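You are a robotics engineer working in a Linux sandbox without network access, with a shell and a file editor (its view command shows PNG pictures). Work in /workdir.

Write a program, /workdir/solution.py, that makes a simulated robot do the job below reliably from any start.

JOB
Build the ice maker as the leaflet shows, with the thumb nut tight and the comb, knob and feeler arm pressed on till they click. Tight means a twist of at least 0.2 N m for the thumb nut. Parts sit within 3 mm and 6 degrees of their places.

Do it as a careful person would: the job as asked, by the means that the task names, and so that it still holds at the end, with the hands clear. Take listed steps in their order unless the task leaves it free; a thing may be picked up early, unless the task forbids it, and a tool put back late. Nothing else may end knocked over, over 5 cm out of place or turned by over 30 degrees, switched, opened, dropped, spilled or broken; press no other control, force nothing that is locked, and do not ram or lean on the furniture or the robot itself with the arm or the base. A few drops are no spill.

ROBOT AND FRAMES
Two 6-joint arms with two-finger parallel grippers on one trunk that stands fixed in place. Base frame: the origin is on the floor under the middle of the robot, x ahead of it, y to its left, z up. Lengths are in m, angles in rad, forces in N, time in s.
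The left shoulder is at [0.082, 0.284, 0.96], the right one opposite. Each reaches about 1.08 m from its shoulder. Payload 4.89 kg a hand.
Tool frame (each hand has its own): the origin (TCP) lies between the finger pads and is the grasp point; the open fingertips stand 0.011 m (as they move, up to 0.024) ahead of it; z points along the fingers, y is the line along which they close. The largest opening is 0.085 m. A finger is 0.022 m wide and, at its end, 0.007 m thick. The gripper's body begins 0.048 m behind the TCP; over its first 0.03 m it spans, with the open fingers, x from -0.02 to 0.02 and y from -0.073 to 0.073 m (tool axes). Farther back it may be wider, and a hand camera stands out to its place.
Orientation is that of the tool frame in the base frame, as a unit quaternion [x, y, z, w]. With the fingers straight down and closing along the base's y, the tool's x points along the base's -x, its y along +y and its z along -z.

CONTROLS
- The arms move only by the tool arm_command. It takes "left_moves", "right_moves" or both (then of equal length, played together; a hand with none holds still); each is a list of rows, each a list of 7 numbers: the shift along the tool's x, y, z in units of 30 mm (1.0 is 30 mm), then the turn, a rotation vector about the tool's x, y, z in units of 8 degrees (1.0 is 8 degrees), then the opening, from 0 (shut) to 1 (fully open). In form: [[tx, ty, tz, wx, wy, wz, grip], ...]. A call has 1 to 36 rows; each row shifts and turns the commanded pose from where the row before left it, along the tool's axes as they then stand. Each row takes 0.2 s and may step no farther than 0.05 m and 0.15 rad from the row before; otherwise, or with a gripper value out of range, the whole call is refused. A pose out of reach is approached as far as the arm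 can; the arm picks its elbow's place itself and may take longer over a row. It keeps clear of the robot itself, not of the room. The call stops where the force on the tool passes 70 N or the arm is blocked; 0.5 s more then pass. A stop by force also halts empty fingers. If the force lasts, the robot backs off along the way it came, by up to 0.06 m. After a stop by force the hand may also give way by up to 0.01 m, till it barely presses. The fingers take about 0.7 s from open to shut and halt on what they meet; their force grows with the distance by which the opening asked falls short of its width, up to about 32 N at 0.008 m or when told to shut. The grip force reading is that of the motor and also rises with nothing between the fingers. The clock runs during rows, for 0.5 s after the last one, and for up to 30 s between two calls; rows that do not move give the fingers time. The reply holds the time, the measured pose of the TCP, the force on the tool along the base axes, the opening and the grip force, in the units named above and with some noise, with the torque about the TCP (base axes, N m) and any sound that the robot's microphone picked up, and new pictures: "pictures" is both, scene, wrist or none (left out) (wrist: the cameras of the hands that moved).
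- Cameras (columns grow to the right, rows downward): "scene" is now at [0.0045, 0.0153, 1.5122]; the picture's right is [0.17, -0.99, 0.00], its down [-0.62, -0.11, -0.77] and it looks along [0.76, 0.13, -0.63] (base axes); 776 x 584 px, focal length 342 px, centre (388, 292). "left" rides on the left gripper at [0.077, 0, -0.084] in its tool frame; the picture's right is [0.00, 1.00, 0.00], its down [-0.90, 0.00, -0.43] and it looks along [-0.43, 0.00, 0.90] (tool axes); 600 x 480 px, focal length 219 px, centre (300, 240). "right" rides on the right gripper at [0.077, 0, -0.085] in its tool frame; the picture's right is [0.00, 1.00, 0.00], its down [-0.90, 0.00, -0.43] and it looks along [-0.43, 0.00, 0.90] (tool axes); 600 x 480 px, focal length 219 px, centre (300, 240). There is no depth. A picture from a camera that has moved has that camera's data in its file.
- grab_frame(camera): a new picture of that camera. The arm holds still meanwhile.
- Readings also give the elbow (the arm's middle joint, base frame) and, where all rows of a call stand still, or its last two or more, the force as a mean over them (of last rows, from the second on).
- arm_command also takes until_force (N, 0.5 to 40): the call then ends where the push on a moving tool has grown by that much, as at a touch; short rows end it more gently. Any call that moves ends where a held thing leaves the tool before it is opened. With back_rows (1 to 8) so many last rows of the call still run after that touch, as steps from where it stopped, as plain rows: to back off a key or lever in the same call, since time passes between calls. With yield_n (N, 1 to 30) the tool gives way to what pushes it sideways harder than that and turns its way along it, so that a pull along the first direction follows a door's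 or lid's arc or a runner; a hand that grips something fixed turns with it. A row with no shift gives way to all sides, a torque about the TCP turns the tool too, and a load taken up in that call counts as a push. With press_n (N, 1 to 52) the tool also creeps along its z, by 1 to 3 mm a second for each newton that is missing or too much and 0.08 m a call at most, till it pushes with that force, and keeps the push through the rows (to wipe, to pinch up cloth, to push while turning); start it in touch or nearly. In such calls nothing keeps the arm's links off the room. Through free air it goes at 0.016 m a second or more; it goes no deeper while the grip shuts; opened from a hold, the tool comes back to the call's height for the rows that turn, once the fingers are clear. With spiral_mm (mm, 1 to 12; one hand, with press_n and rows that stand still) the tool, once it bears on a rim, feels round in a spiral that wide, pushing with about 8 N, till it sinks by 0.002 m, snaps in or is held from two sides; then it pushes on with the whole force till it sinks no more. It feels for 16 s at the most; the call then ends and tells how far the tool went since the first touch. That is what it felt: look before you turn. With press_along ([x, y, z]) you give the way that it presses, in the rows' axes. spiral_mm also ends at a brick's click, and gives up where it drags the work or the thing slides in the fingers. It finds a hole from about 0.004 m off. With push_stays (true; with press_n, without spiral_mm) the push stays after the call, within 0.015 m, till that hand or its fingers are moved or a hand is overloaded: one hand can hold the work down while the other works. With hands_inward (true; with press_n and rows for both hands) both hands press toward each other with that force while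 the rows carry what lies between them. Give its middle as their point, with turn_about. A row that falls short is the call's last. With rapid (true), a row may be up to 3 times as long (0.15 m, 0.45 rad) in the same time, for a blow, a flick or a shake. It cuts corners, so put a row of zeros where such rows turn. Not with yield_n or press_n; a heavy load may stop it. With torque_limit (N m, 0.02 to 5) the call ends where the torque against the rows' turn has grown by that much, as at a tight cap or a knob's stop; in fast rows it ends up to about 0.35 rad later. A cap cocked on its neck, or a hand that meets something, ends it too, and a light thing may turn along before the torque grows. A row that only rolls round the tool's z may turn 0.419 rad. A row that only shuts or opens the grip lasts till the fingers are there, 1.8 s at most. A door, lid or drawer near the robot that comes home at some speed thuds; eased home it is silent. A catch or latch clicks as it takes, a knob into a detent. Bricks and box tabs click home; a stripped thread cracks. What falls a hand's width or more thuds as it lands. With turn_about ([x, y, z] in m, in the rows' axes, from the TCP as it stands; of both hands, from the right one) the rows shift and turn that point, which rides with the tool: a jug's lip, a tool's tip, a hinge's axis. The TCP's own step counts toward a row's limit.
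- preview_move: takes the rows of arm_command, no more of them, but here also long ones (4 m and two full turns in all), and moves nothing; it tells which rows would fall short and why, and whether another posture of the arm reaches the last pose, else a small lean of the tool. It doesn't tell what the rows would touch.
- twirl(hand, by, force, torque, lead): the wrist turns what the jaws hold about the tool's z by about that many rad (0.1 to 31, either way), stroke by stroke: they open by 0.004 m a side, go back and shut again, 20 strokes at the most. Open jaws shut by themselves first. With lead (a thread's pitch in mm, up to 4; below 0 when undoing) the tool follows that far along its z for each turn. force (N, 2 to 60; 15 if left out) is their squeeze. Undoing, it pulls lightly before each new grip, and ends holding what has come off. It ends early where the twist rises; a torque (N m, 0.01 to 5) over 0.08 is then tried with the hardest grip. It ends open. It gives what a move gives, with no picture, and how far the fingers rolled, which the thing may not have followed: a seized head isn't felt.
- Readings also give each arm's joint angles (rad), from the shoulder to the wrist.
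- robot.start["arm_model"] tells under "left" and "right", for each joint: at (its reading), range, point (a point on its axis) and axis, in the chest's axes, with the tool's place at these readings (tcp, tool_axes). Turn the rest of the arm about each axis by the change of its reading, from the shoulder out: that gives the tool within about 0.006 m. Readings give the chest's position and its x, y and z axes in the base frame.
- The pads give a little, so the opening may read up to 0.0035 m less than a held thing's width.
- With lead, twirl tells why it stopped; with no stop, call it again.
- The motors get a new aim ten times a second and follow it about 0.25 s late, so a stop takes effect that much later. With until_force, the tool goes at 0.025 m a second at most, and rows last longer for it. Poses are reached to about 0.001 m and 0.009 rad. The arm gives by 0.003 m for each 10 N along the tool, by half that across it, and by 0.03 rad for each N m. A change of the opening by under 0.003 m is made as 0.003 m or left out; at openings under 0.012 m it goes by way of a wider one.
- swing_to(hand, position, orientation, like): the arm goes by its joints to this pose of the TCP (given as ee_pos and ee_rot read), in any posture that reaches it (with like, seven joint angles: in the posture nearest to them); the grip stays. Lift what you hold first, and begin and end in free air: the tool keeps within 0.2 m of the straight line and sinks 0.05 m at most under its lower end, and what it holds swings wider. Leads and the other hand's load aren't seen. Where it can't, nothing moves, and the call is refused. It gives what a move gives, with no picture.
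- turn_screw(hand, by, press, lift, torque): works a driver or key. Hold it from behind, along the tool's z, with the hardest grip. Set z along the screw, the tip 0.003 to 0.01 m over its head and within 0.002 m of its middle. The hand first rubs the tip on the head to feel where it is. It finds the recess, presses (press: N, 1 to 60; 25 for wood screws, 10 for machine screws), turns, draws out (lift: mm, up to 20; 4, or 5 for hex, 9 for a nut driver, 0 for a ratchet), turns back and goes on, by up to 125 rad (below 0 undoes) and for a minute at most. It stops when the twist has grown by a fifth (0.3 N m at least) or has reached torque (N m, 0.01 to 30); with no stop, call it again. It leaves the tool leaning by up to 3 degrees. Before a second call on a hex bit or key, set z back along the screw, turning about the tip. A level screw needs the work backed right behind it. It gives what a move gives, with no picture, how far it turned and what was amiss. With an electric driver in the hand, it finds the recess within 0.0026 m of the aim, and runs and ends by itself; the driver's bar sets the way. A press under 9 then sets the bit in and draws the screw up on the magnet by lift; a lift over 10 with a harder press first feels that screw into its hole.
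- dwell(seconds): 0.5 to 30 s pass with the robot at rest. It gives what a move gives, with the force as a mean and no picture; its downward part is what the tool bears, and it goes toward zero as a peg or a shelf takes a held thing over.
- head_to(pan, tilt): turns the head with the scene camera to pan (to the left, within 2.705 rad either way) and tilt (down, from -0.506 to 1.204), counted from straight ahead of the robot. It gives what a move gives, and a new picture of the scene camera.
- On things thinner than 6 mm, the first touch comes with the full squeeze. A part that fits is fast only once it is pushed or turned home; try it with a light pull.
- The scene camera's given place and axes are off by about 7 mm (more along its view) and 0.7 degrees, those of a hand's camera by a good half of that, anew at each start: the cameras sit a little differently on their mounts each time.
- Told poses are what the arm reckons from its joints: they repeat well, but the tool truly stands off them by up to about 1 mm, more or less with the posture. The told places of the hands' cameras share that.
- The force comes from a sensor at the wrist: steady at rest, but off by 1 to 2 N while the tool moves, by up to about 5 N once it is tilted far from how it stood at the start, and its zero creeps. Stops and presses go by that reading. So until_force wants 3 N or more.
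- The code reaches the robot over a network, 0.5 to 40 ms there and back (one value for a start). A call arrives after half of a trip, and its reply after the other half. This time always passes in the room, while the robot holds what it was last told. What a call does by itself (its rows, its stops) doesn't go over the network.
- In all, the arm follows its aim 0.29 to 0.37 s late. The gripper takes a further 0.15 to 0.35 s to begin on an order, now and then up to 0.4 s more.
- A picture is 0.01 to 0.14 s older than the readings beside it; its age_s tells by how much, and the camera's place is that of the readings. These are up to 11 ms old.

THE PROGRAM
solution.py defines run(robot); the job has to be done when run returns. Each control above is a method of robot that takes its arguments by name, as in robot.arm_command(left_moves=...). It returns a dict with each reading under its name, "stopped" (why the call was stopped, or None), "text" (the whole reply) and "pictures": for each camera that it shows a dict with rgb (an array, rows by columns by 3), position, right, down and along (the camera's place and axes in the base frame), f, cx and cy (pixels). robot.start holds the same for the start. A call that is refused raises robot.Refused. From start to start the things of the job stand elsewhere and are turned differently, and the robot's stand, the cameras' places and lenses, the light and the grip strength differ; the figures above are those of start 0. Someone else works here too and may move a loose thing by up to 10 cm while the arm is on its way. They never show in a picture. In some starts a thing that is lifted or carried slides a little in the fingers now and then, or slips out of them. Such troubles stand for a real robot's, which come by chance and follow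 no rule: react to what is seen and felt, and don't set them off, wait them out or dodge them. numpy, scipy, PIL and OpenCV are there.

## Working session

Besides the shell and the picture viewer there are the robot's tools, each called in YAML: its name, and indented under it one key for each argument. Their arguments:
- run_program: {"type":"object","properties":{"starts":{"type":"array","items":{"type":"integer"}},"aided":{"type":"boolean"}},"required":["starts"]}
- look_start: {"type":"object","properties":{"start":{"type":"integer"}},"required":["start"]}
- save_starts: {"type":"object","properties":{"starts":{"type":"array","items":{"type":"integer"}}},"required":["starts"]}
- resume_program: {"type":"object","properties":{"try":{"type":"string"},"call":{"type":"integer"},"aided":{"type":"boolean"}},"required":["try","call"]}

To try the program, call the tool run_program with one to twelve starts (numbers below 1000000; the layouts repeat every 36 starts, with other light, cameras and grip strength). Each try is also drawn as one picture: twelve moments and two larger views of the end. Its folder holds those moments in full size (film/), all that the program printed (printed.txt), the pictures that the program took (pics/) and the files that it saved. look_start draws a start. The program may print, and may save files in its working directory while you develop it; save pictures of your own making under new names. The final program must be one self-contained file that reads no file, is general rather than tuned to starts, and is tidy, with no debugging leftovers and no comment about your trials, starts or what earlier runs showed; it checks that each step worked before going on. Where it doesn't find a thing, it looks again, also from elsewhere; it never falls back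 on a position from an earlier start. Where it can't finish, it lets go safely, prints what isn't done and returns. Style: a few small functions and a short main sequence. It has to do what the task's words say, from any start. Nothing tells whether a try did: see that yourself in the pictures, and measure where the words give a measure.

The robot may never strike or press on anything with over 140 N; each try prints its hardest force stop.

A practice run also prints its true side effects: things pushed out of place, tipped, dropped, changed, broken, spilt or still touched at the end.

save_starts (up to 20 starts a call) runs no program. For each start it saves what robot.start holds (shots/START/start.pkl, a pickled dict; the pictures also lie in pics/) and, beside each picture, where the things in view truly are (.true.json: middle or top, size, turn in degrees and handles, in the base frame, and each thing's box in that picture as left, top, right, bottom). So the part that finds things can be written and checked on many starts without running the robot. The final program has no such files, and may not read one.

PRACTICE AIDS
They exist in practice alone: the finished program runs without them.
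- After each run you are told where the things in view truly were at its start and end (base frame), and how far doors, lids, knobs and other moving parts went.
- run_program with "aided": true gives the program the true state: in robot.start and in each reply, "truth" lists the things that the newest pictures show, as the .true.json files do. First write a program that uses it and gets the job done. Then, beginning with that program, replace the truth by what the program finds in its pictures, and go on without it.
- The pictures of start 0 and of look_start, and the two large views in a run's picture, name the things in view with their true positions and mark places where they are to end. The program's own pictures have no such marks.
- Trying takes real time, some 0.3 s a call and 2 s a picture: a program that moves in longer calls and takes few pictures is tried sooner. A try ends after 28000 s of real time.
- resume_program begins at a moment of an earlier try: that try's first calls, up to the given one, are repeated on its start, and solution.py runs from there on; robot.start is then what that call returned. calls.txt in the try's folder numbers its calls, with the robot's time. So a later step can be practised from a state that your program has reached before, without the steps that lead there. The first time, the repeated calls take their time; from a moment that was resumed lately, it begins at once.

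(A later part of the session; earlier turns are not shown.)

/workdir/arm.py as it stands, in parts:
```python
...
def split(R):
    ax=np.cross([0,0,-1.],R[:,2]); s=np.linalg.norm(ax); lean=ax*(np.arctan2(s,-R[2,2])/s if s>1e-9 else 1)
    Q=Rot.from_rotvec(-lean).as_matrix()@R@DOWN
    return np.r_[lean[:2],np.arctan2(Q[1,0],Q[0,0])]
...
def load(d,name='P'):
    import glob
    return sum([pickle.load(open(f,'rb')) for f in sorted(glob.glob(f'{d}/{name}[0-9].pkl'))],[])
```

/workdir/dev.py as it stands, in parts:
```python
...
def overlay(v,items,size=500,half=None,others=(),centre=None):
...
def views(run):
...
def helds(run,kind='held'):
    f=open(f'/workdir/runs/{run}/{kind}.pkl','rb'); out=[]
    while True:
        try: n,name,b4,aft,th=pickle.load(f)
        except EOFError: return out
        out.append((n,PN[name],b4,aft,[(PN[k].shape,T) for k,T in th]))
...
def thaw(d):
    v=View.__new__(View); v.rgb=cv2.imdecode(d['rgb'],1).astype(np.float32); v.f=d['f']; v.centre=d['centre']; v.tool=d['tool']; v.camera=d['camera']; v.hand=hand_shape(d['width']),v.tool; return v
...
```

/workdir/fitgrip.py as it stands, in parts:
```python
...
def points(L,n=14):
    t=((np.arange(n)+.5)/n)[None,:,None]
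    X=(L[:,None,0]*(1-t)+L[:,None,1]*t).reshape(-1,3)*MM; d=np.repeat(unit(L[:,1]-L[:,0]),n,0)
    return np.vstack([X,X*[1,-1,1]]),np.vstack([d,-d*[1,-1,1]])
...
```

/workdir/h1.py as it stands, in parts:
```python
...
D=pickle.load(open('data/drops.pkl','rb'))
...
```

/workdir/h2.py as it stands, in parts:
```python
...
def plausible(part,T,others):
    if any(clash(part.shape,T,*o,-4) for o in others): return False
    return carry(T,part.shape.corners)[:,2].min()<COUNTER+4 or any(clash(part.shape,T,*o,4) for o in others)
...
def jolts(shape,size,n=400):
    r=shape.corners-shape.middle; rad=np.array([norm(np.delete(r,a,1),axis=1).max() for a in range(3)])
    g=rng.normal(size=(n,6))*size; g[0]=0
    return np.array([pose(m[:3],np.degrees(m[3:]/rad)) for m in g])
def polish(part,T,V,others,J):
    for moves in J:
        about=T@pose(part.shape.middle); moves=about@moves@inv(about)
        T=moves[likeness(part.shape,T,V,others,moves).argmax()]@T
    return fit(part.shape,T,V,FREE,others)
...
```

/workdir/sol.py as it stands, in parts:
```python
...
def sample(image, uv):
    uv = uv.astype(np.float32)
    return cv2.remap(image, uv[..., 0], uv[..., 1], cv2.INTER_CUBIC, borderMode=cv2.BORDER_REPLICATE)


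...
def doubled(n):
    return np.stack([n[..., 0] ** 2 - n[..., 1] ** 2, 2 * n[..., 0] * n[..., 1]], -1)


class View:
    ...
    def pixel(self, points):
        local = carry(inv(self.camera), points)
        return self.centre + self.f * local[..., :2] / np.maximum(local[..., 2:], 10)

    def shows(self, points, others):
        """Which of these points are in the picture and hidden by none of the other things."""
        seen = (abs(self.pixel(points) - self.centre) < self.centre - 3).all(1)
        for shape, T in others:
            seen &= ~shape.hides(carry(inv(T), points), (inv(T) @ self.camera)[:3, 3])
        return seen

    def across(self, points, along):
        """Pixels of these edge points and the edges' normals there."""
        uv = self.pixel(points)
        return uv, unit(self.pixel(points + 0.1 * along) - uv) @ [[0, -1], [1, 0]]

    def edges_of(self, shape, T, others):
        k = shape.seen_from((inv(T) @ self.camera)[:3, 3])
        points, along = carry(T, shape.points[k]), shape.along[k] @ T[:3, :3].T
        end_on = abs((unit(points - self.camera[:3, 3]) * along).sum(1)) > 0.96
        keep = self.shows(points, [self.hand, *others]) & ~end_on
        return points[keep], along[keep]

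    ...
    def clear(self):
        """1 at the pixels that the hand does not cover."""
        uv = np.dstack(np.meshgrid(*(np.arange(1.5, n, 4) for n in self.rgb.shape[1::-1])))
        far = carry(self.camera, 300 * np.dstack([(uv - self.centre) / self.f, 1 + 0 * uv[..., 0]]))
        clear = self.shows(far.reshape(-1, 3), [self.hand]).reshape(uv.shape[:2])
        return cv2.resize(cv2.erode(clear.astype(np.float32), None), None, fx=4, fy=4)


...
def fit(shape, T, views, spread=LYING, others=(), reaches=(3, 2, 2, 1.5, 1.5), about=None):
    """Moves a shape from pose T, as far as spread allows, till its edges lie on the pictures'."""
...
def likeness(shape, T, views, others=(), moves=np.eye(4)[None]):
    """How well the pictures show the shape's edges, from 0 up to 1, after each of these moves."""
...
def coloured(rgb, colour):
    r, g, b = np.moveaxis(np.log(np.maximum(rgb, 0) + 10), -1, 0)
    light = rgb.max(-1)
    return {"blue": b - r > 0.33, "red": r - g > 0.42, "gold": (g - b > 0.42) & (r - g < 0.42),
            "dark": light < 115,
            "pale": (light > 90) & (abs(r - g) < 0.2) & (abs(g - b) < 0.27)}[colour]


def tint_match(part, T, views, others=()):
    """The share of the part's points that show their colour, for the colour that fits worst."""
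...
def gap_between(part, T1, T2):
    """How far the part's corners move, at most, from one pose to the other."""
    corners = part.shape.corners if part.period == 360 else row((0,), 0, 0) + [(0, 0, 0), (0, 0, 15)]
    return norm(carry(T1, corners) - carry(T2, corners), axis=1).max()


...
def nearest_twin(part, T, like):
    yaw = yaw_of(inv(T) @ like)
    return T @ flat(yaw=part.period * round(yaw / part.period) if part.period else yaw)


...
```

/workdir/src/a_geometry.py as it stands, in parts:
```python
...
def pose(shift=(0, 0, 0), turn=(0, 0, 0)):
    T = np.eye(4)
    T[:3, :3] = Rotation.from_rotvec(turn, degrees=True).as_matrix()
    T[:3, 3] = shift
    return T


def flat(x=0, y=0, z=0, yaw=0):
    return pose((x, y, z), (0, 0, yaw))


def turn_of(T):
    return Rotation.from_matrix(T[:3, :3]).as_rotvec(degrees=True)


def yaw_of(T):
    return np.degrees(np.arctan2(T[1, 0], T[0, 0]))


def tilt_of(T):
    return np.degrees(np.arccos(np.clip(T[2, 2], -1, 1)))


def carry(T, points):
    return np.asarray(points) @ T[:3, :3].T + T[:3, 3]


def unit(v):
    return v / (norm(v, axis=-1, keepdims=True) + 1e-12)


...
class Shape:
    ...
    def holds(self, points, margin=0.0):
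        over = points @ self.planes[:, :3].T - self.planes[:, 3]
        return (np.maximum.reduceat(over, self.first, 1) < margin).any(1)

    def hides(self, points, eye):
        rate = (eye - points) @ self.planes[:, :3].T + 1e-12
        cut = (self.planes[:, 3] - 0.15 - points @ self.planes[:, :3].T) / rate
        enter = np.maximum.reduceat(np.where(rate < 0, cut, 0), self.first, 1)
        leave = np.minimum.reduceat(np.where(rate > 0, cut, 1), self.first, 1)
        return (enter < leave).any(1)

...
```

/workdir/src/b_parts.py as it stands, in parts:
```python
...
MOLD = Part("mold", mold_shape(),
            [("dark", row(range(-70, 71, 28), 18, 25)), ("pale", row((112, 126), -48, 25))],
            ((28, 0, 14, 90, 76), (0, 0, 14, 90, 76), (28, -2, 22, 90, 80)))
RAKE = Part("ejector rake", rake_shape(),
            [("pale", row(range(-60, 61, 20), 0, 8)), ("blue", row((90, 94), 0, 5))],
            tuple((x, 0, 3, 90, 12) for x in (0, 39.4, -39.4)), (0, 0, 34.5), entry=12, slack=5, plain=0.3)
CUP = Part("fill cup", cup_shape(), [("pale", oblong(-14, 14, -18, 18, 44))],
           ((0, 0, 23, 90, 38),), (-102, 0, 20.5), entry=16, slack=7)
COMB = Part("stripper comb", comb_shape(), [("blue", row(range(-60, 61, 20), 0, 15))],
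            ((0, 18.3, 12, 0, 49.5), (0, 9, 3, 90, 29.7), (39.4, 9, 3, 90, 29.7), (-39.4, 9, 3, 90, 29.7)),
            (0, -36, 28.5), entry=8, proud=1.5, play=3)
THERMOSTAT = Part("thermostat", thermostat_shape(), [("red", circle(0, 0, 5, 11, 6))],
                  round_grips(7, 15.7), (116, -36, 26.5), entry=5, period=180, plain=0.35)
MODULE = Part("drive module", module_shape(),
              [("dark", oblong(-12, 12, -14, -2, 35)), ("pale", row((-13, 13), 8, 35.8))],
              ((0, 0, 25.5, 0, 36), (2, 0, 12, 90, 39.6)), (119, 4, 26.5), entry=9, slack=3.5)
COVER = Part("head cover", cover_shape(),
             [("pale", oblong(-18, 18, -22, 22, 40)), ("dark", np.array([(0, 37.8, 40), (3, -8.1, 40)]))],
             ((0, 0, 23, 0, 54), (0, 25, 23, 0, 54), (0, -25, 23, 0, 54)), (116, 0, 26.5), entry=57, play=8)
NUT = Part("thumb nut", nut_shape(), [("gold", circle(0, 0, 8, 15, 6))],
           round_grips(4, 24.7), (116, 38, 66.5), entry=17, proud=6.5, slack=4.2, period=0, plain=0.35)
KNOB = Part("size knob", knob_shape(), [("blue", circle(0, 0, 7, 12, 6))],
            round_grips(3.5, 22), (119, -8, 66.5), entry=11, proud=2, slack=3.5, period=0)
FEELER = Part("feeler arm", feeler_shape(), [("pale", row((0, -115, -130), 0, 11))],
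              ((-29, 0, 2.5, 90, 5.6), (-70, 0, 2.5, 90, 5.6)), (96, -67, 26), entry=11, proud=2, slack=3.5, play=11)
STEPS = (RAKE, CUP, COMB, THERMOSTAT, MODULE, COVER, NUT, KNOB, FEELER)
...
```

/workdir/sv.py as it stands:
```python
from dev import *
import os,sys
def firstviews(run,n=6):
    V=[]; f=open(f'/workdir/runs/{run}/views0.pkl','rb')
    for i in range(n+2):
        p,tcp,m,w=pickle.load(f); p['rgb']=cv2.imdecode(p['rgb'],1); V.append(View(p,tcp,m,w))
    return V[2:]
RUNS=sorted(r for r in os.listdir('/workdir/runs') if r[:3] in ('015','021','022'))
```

View /workdir/v/a.png

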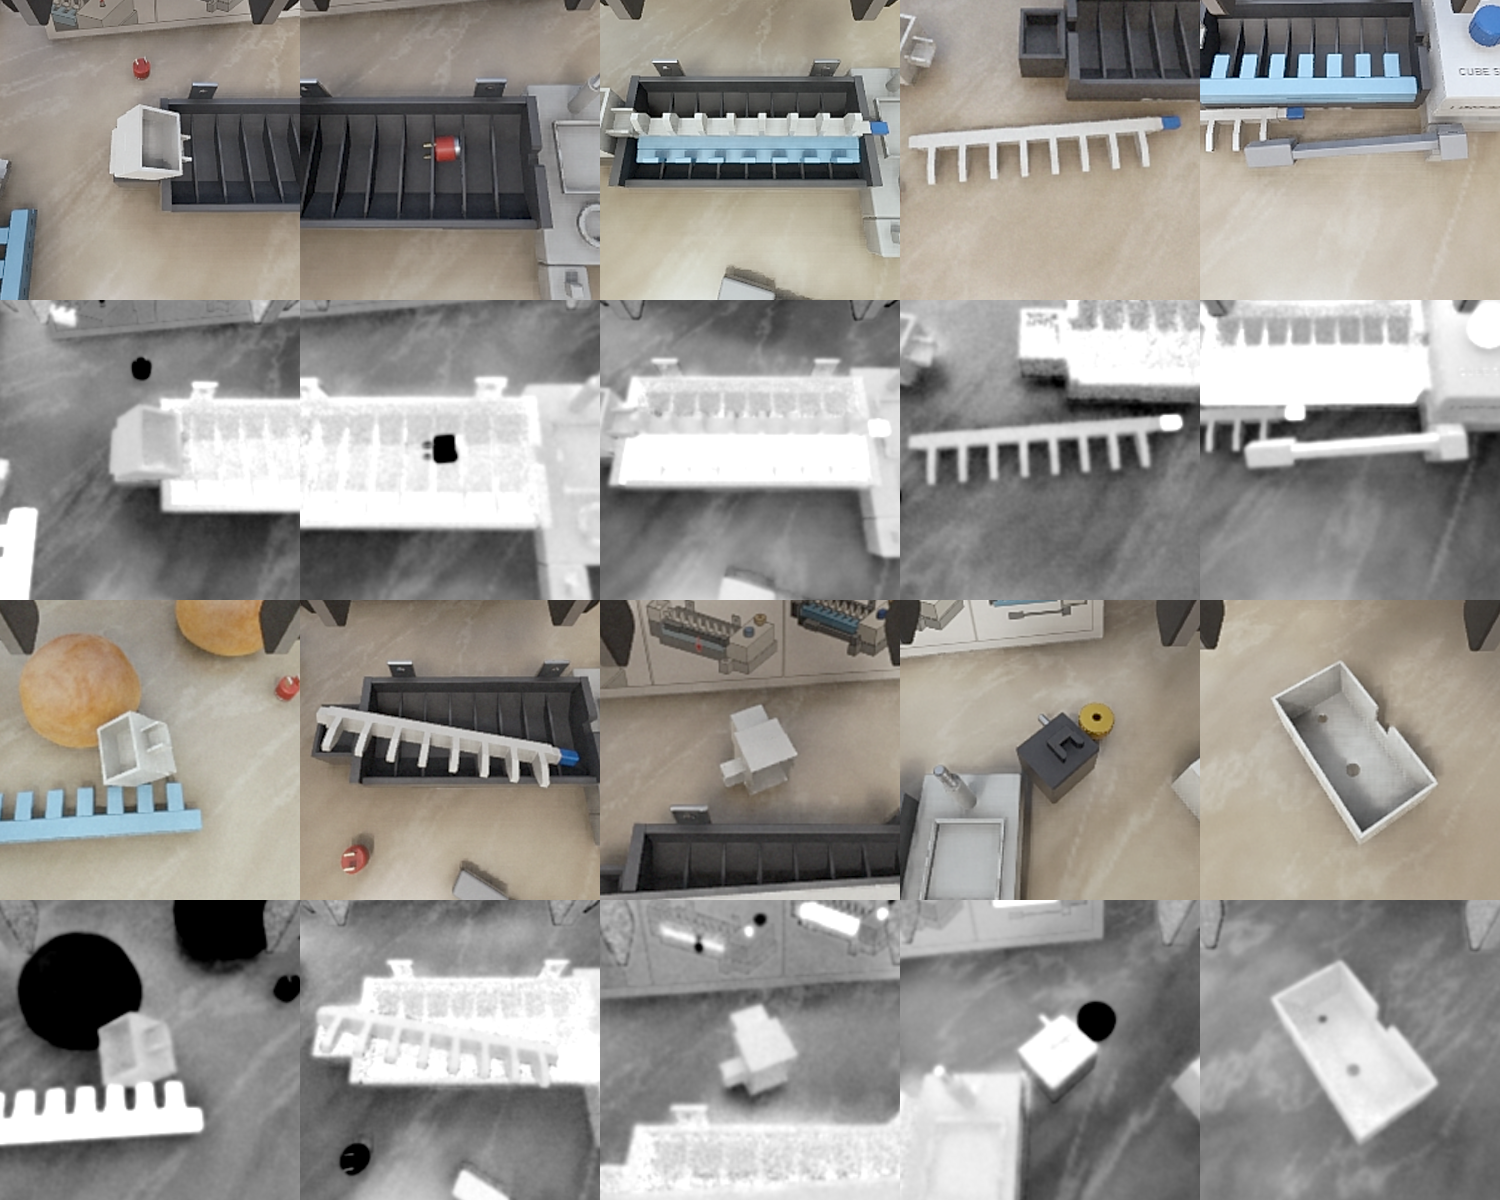

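```bash
cd /workdir; cat > t.py <<'E'
from sv import *
def tone(v):
    log=np.log(cv2.GaussianBlur(v.rgb,(0,0),0.6)+10); log=log-np.median(log[::3,::3][v.clear[::3,::3]>.9],axis=0)
    return np.dstack([log[...,2]-log[...,0],log[...,1]-(log[...,0]+log[...,2])/2,log.mean(2)])
rng=np.random.default_rng(0); ST={}
def inner(s,m):
    p=rng.uniform(s.corners.min(0),s.corners.max(0),(6000,3)); return p[s.holds(p,-m)][:150]
IN={p:inner(p.shape,1.5) for p in (MOLD,)+STEPS}
RG={}
for p in STEPS:
    q=rng.uniform(p.shape.corners.min(0)-12,p.shape.corners.max(0)+12,(400,3)); q[:,2]=0; RG[p]=q
for run in RUNS[::2]:
    V=views(run)
    for n,p,b4,T,th in helds(run,'sight')[::2]:
        v=V[n]; t=tone(v); P=carry(T,IN[p]); k=v.shows(P,[v.hand,*th])
        if k.any(): ST.setdefault(p.name,[]).append(sample(t,v.pixel(P[k])[None])[0])
        if p is MOLD: continue
        P=carry(T,RG[p]); k=v.shows(P,[v.hand,*th])
        for d in ((3,0,0),(-3,0,0),(0,3,0),(0,-3,0)): k&=v.shows(P+d,[(p.shape,T)])
        if k.any(): ST.setdefault('counter',[]).append(sample(t,v.pixel(P[k])[None])[0])
for k,x in ST.items():
    a=np.vstack(x); m=np.array([np.median(y,0) for y in x]); print('%-14s'%k,len(x),*[np.percentile(a[:,j],[2,10,50,90,98]) for j in range(3)],'| med b-r',m[:,0].min().round(2),m[:,0].max().round(2),'L',m[:,2].min().round(2),m[:,2].max().round(2))
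E
python t.py
```

```text
feeler arm     21 [0.09 0.2  0.28 0.38 0.51] [-0.07 -0.07 -0.04 -0.03 -0.02] [-1.11 -0.51  0.06  0.22  0.3 ] | med b-r 0.19 0.46 L -0.33 0.2
counter        166 [-0.13 -0.07  0.02  0.13  0.22] [-0.04 -0.03 -0.01  0.01  0.02] [-0.59 -0.34 -0.09  0.08  0.18] | med b-r -0.14 0.21 L -0.41 0.11
mold           215 [0.03 0.12 0.19 0.3  0.48] [-0.08 -0.05 -0.03 -0.01  0.01] [-2.1  -1.72 -0.43  0.12  0.21] | med b-r 0.07 0.31 L -1.83 0.05
ejector rake   17 [0.   0.06 0.16 0.24 0.3 ] [-0.04 -0.04 -0.02  0.    0.02] [-0.52 -0.34  0.01  0.28  0.38] | med b-r 0.03 0.27 L -0.21 0.17
fill cup       16 [0.03 0.06 0.15 0.24 0.33] [-0.04 -0.03 -0.02 -0.    0.01] [-1.02 -0.68 -0.17  0.18  0.35] | med b-r 0.08 0.3 L -0.64 -0.01
stripper comb  23 [0.47 0.53 0.66 0.8  0.88] [0.   0.03 0.06 0.08 0.09] [-0.57 -0.25 -0.02  0.19  0.26] | med b-r 0.53 0.79 L -0.19 0.19
thermostat     26 [-1.08 -0.97 -0.76 -0.42 -0.08] [-0.48 -0.46 -0.4  -0.23 -0.09] [-1.28 -1.04 -0.72 -0.47 -0.1 ] | med b-r -0.86 -0.31 L -1.05 -0.49
drive module   17 [-0.05  0.05  0.21  0.33  0.44] [-0.08 -0.07 -0.05 -0.02 -0.01] [-1.5  -1.33 -0.83  0.12  0.41] | med b-r 0.13 0.39 L -1.31 -0.06
head cover     14 [0.13 0.17 0.24 0.27 0.3 ] [-0.05 -0.04 -0.03 -0.02  0.01] [-0.17  0.1   0.3   0.37  0.39] | med b-r 0.17 0.27 L 0.18 0.38
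thumb nut      17 [-1.24 -1.07 -0.76 -0.6  -0.5 ] [0.15 0.25 0.31 0.34 0.36] [-1.95 -0.78 -0.23  0.04  0.07] | med b-r -1.09 -0.53 L -0.74 0.05
size knob      15 [1.03 1.14 1.31 1.47 1.53] [-0.07 -0.03  0.02  0.07  0.09] [-0.82 -0.6  -0.38 -0.27 -0.23] | med b-r 1.09 1.51 L -0.61 -0.24
```

```bash
cd /workdir; cat > h3.py <<'E'
from h2 import *
out={}; ims=[]
for i,d in enumerate(D):
    t=d['truth']; part=PN[d['part']]; V=[thaw(v) for v in d['views']]; others=[(PN[k].shape,T) for k,T in d['others']]; c=np.array(t['centre'])*1e3
    mid=part.shape.middle if part is not THERMOSTAT else np.array([0,0,7.7]); C=[]
    for a in range(0,360,10) if 0<t['tilt']<180 else (0,):
        for b in range(0,360,30) if 0<t['tilt']<180 else (0,):
            R=flat(yaw=b)@pose(turn=(t['tilt'],0,0))@flat(yaw=a); 
            if norm(R[:2,0])>.3: R=flat(yaw=t['yaw']-yaw_of(R))@R
            T=pose(c)@R@pose(-mid); C.append((float(likeness(part.shape,T,V,others)),T))
            if norm(R[:2,0])>.3: break
    C.sort(key=lambda c:-c[0]); J=[jolts(part.shape,s) for s in (1.2,0.7)]
    P=[polish(part,T,V,others,J) for _,T in C[:4]] if t['tilt']>0 else [fit(part.shape,C[0][1],V,(2,2,1,.5,.5,2),others)]
    T=max(P,key=lambda T:likeness(part.shape,T,V,others)-0.02*norm(carry(T,mid)-c)-0.005*abs(tilt_of(T)-t['tilt'])); out[i]=T
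    if t['tilt']>0:
        im=overlay(V[0],[(part.shape,T)],size=260,others=others); cv2.putText(im,'%d %.2f %.1f %d/%d'%(i,likeness(part.shape,T,V,others),norm(carry(T,mid)-c),tilt_of(T),t['tilt']),(3,15),0,.5,(0,255,255)); ims.append(im)
pickle.dump(out,open('data/droptruth.pkl','wb'))
ims+=[0*ims[0]]*(-len(ims)%6); cv2.imwrite('v/a.png',np.vstack([np.hstack(ims[k:k+6]) for k in range(0,len(ims),6)]))
E
python h3.py
```

```text
(no output)
```

View /workdir/v/a.png

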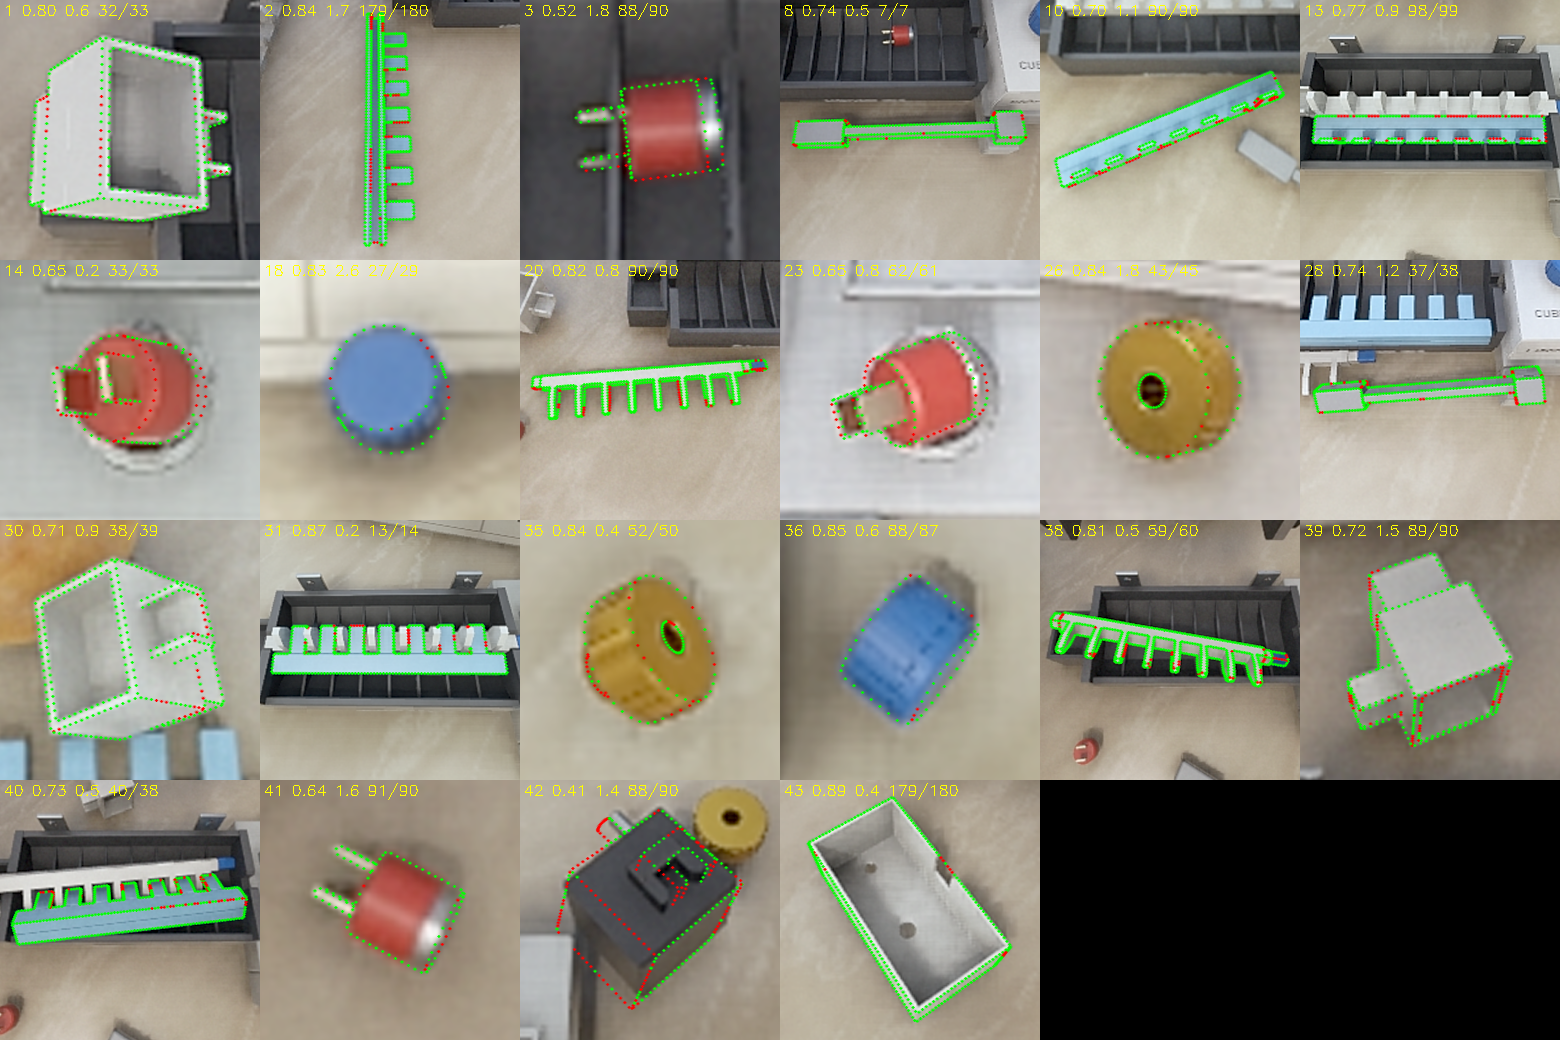

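```bash
cd /workdir; cat > h4.py <<'E'
from h2 import *
TR=pickle.load(open('data/droptruth.pkl','rb')); out={}
for i in map(int,sys.argv[2:]):
    d=D[i]; part=PN[d['part']]; V=[thaw(v) for v in d['views']]; others=[(PN[k].shape,T) for k,T in d['others']]; c=np.array(d['truth']['centre'])*1e3
    keep=[]
    for s,T in R[i]:
        if all(gap_between(part,T,U)>10 for U in keep) and plausible(part,T,others): keep.append(T)
        if len(keep)==60: break
    m=pose(part.shape.middle)
    keep+=[TR[i]@m@pose(turn=t)@inv(m) for t in [(0,0,0),(180,0,0),(0,180,0),(0,0,180),(90,0,0),(0,90,0),(-90,0,0),(0,-90,0),(0,0,90),(0,0,-90)]]
    J=[jolts(part.shape,s) for s in (2.5,1.5,1.5,0.8)]
    out[i]=[polish(part,T,V,others,J) for T in keep]; pickle.dump(out,open(f'data/cands{sys.argv[1]}.pkl','wb'))
E
export OMP_NUM_THREADS=1 OPENBLAS_NUM_THREADS=1
(timeout 560 python h4.py a 1 2 3 8 10 13 14 18 20 23 26 28 4 6 7 &  timeout 560 python h4.py b 30 31 35 36 38 39 40 41 42 43 32 9 12 16 22; wait)
cat > h5.py <<'E'
from h2 import *
TR=pickle.load(open('data/droptruth.pkl','rb')); C=pickle.load(open('data/candsa.pkl','rb'))|pickle.load(open('data/candsb.pkl','rb'))
BODY={RAKE:'pale',CUP:'pale',COMB:'blue',THERMOSTAT:'red',MODULE:'dark',COVER:'pale',NUT:'gold',KNOB:'blue',FEELER:'pale'}
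def same(part,A,B):
    m=part.shape.middle; tw=nearest_twin(part,A,B); return norm(carry(A,m)-carry(B,m))<4.5 and norm(turn_of(inv(tw)@B))<17
PR={}
def probes(s):
    if s not in PR:
        r=np.random.default_rng(0); k=r.integers(len(s.points),size=900); PR[s]=s.points[k]+r.normal(size=(900,3))*2.5
    return PR[s]
def feats(part,T,V,others):
    s=part.shape; tot=cnt=0; R2=[]; ins=[]; outs=[]
    for v in V:
        p,al=v.edges_of(s,T,others)
        if len(p): uv,n=v.across(p,al); tot+=(sample(v.grain,uv[None])[0]*doubled(n)).sum(); cnt+=len(p)
        P=carry(T,probes(s)); P=P[v.shows(P,[v.hand,*others])]
        if len(P)<30: continue
        eye=v.camera[:3,3]; cov=s.hides(carry(inv(T),P+200*unit(P-eye)),carry(inv(T),eye))
        rgb=sample(v.rgb,v.pixel(P)[None])[0]; X=np.c_[np.log(np.maximum(rgb,0)+10),np.ones(len(P))]
        if cov.all() or not cov.any(): continue
        res=cov-X@np.linalg.lstsq(X,cov*1.,rcond=None)[0]; R2.append(1-res.var()/cov.var())
        col=coloured(rgb,BODY[part]); ins.append(col[cov].mean()); outs.append(col[~cov].mean())
    return tot,cnt,np.mean(R2 or [0]),np.mean(ins or [0]),np.mean(outs or [0]),tint_match(part,T,V,others)
F={}
for i,P in sorted(C.items()):
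    d=D[i]; part=PN[d['part']]; V=[thaw(v) for v in d['views']]; others=[(PN[k].shape,T) for k,T in d['others']]
    F[i]=np.array([(same(part,T,TR[i]),plausible(part,T,others),*feats(part,T,V,others)) for T in P+[TR[i]]])
pickle.dump(F,open('data/feats.pkl','wb'))
E
python h5.py; cat > h6.py <<'E'
import pickle,numpy as np
np.set_printoptions(suppress=True,linewidth=200,precision=2)
F=pickle.load(open('data/feats.pkl','rb')); D=pickle.load(open('data/drops.pkl','rb'))
S={'like':lambda t,c,r,i,o,m:t/(c+5)*(.2+.8*i),'ev':lambda t,c,r,i,o,m:(t-.3*c)*(.2+.8*i),'like*r':lambda t,c,r,i,o,m:t/(c+5)*r*i,'ev*r':lambda t,c,r,i,o,m:(t-.3*c)*r*i,'ev0*r':lambda t,c,r,i,o,m:t*r*i,'sq*r':lambda t,c,r,i,o,m:t/np.sqrt(c+5)*r*i,'sq':lambda t,c,r,i,o,m:t/np.sqrt(c+5)*i,'sq*sr':lambda t,c,r,i,o,m:t/np.sqrt(c+5)*i*np.sqrt(r)}
for n,f in S.items():
    bad=[]
    for k,x in F.items():
        s=f(*x[:,2:].T); g=s[x[:,0]>0].max(); b=(s*x[:,1])[x[:,0]==0].max()
        if b>g*.98: bad.append((k,D[k]['part'].split()[-1],round(float(b/g),2)))
    print(n,len(bad),bad)
print('implausible truths',[k for k,x in F.items() if not x[-1,1]])
for k,x in F.items(): print(k,D[k]['part'].split()[-1],x[-1,2:],end=' | ')
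E
python h6.py
```

```text
like 9 [(8, 'arm', 1.05), (9, 'rake', 1.09), (10, 'comb', 1.14), (13, 'comb', 1.22), (14, 'thermostat', 1.21), (20, 'rake', 1.0), (32, 'thermostat', 1.28), (42, 'module', 1.04), (43, 'cover', 1.07)]
ev 4 [(10, 'comb', 1.2), (13, 'comb', 1.6), (32, 'thermostat', 1.04), (43, 'cover', 1.01)]
like*r 9 [(8, 'arm', 1.03), (10, 'comb', 1.09), (13, 'comb', 1.22), (14, 'thermostat', 1.25), (23, 'thermostat', 0.98), (32, 'thermostat', 1.4), (41, 'thermostat', 1.08), (42, 'module', 1.04), (43, 'cover', 1.28)]
ev*r 4 [(10, 'comb', 1.27), (13, 'comb', 1.59), (32, 'thermostat', 1.08), (43, 'cover', 1.28)]
ev0*r 4 [(10, 'comb', 1.18), (13, 'comb', 1.46), (32, 'thermostat', 0.98), (43, 'cover', 1.38)]
sq*r 5 [(10, 'comb', 1.13), (13, 'comb', 1.3), (32, 'thermostat', 1.05), (41, 'thermostat', 1.0), (43, 'cover', 1.28)]
sq 5 [(10, 'comb', 1.14), (13, 'comb', 1.31), (20, 'rake', 1.0), (32, 'thermostat', 1.04), (43, 'cover', 1.1)]
sq*sr 4 [(10, 'comb', 1.14), (13, 'comb', 1.31), (32, 'thermostat', 1.04), (43, 'cover', 1.19)]
implausible truths [1, 3, 7, 8, 12, 16]
1 cup [625.5  779.     0.45   0.78   0.42   1.  ] | 2 comb [1521.41 1800.      0.78    0.94    0.05    1.  ] | 3 thermostat [170.77 325.     0.7    0.78   0.12   1.  ] | 4 module [488.96 608.     0.19   0.8    0.59   1.  ] | 6 nut [236.62 264.     0.77   0.92   0.05   1.  ] | 7 knob [151.11 171.     0.89   0.98   0.03   1.  ] | 8 arm [678.66 911.     0.59   0.89   0.55   1.  ] | 9 rake [ 979.64 1550.      0.67    0.97    0.27    1.  ] | 10 comb [ 774.93 1098.      0.74    0.82    0.02    0.  ] | 12 cup [537.83 606.     0.4    0.94   0.63   1.  ] | 13 comb [727.88 944.     0.78   0.94   0.49   0.8 ] | 14 thermostat [272.   412.     0.7    0.82   0.08   0.93] | 16 cover [590.4  670.     0.65   1.     0.96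   0.  ] | 18 knob [137.4  160.     0.82   0.85   0.02   1.  ] | 20 rake [1403.13 1716.      0.55    0.95    0.84    1.  ] | 22 comb [1246.96 1337.      0.76    0.83    0.39    1.  ] | 23 thermostat [269.23 411.     0.65   0.77   0.09   1.  ] | 26 nut [227.53 267.     0.78   0.91   0.05   1.  ] | 28 arm [673.88 905.     0.7    0.95   0.88   1.  ] | 30 cup [608.95 854.     0.46   1.     0.73   1.  ] | 31 comb [ 963.5  1106.      0.7     0.73    0.4     0.67] | 32 thermostat [259.3  436.     0.7    0.77   0.     1.  ] | 35 nut [258.55 304.     0.8    0.97   0.17   1.  ] | 36 knob [147.71 169.     0.8    0.92   0.06   1.  ] | 38 rake [1424.65 1755.      0.59    0.92    0.22    1.  ] | 39 cup [635.26 878.     0.48   0.87   0.63   0.73] | 40 comb [ 964.58 1312.      0.68    0.99    0.34    1.  ] | 41 thermostat [198.97 307.     0.53   0.68   0.09   1.  ] | 42 module [318.66 771.     0.34   0.9    0.51   0.  ] | 43 cover [617.44 692.     0.59   0.76   0.89   0.8 ] | 
```

```bash
cd /workdir; cat > t.py <<'E'
from h2 import *
TR=pickle.load(open('data/droptruth.pkl','rb')); C=pickle.load(open('data/candsa.pkl','rb'))|pickle.load(open('data/candsb.pkl','rb')); F=pickle.load(open('data/feats.pkl','rb'))
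rows=[]
for i in (10,13):
    d=D[i]; part=PN[d['part']]; V=[thaw(v) for v in d['views']]; others=[(PN[k].shape,T) for k,T in d['others']]
    x=F[i]; s=(x[:,2]-.3*x[:,3])*x[:,5]*x[:,1]*(x[:,0]==0); B=C[i][s.argmax()]; print(err(TR[i],B),d['truth'],carry(B,part.shape.corners)[:,2].min())
    c=carry(TR[i],(40,0,8))
    rows.append(np.hstack([overlay(v,[(part.shape,T)],size=390,others=others,centre=c,half=45) for v in V[:2] for T in (TR[i],B)]))
cv2.imwrite('v/a.png',np.vstack(rows))
E
python t.py
```

```text
[  -2.36    3.02   17.44 -177.24   -2.78   -0.76] {'name': 'stripper comb', 'centre': [0.771, -0.135, 0.9], 'size': [0.15, 0.03, 0.017], 'yaw': -68.0, 'tilt': 90, 'foot_top_z': [0.885, 0.915]} 869.6317817769415
[ -0.69   1.38  16.97 179.69  -0.23  -0.03] {'name': 'stripper comb', 'centre': [0.781, 0.074, 0.927], 'size': [0.15, 0.03, 0.017], 'yaw': -90.0, 'tilt': 99, 'foot_top_z': [0.911, 0.943]} 897.1468628471981
```

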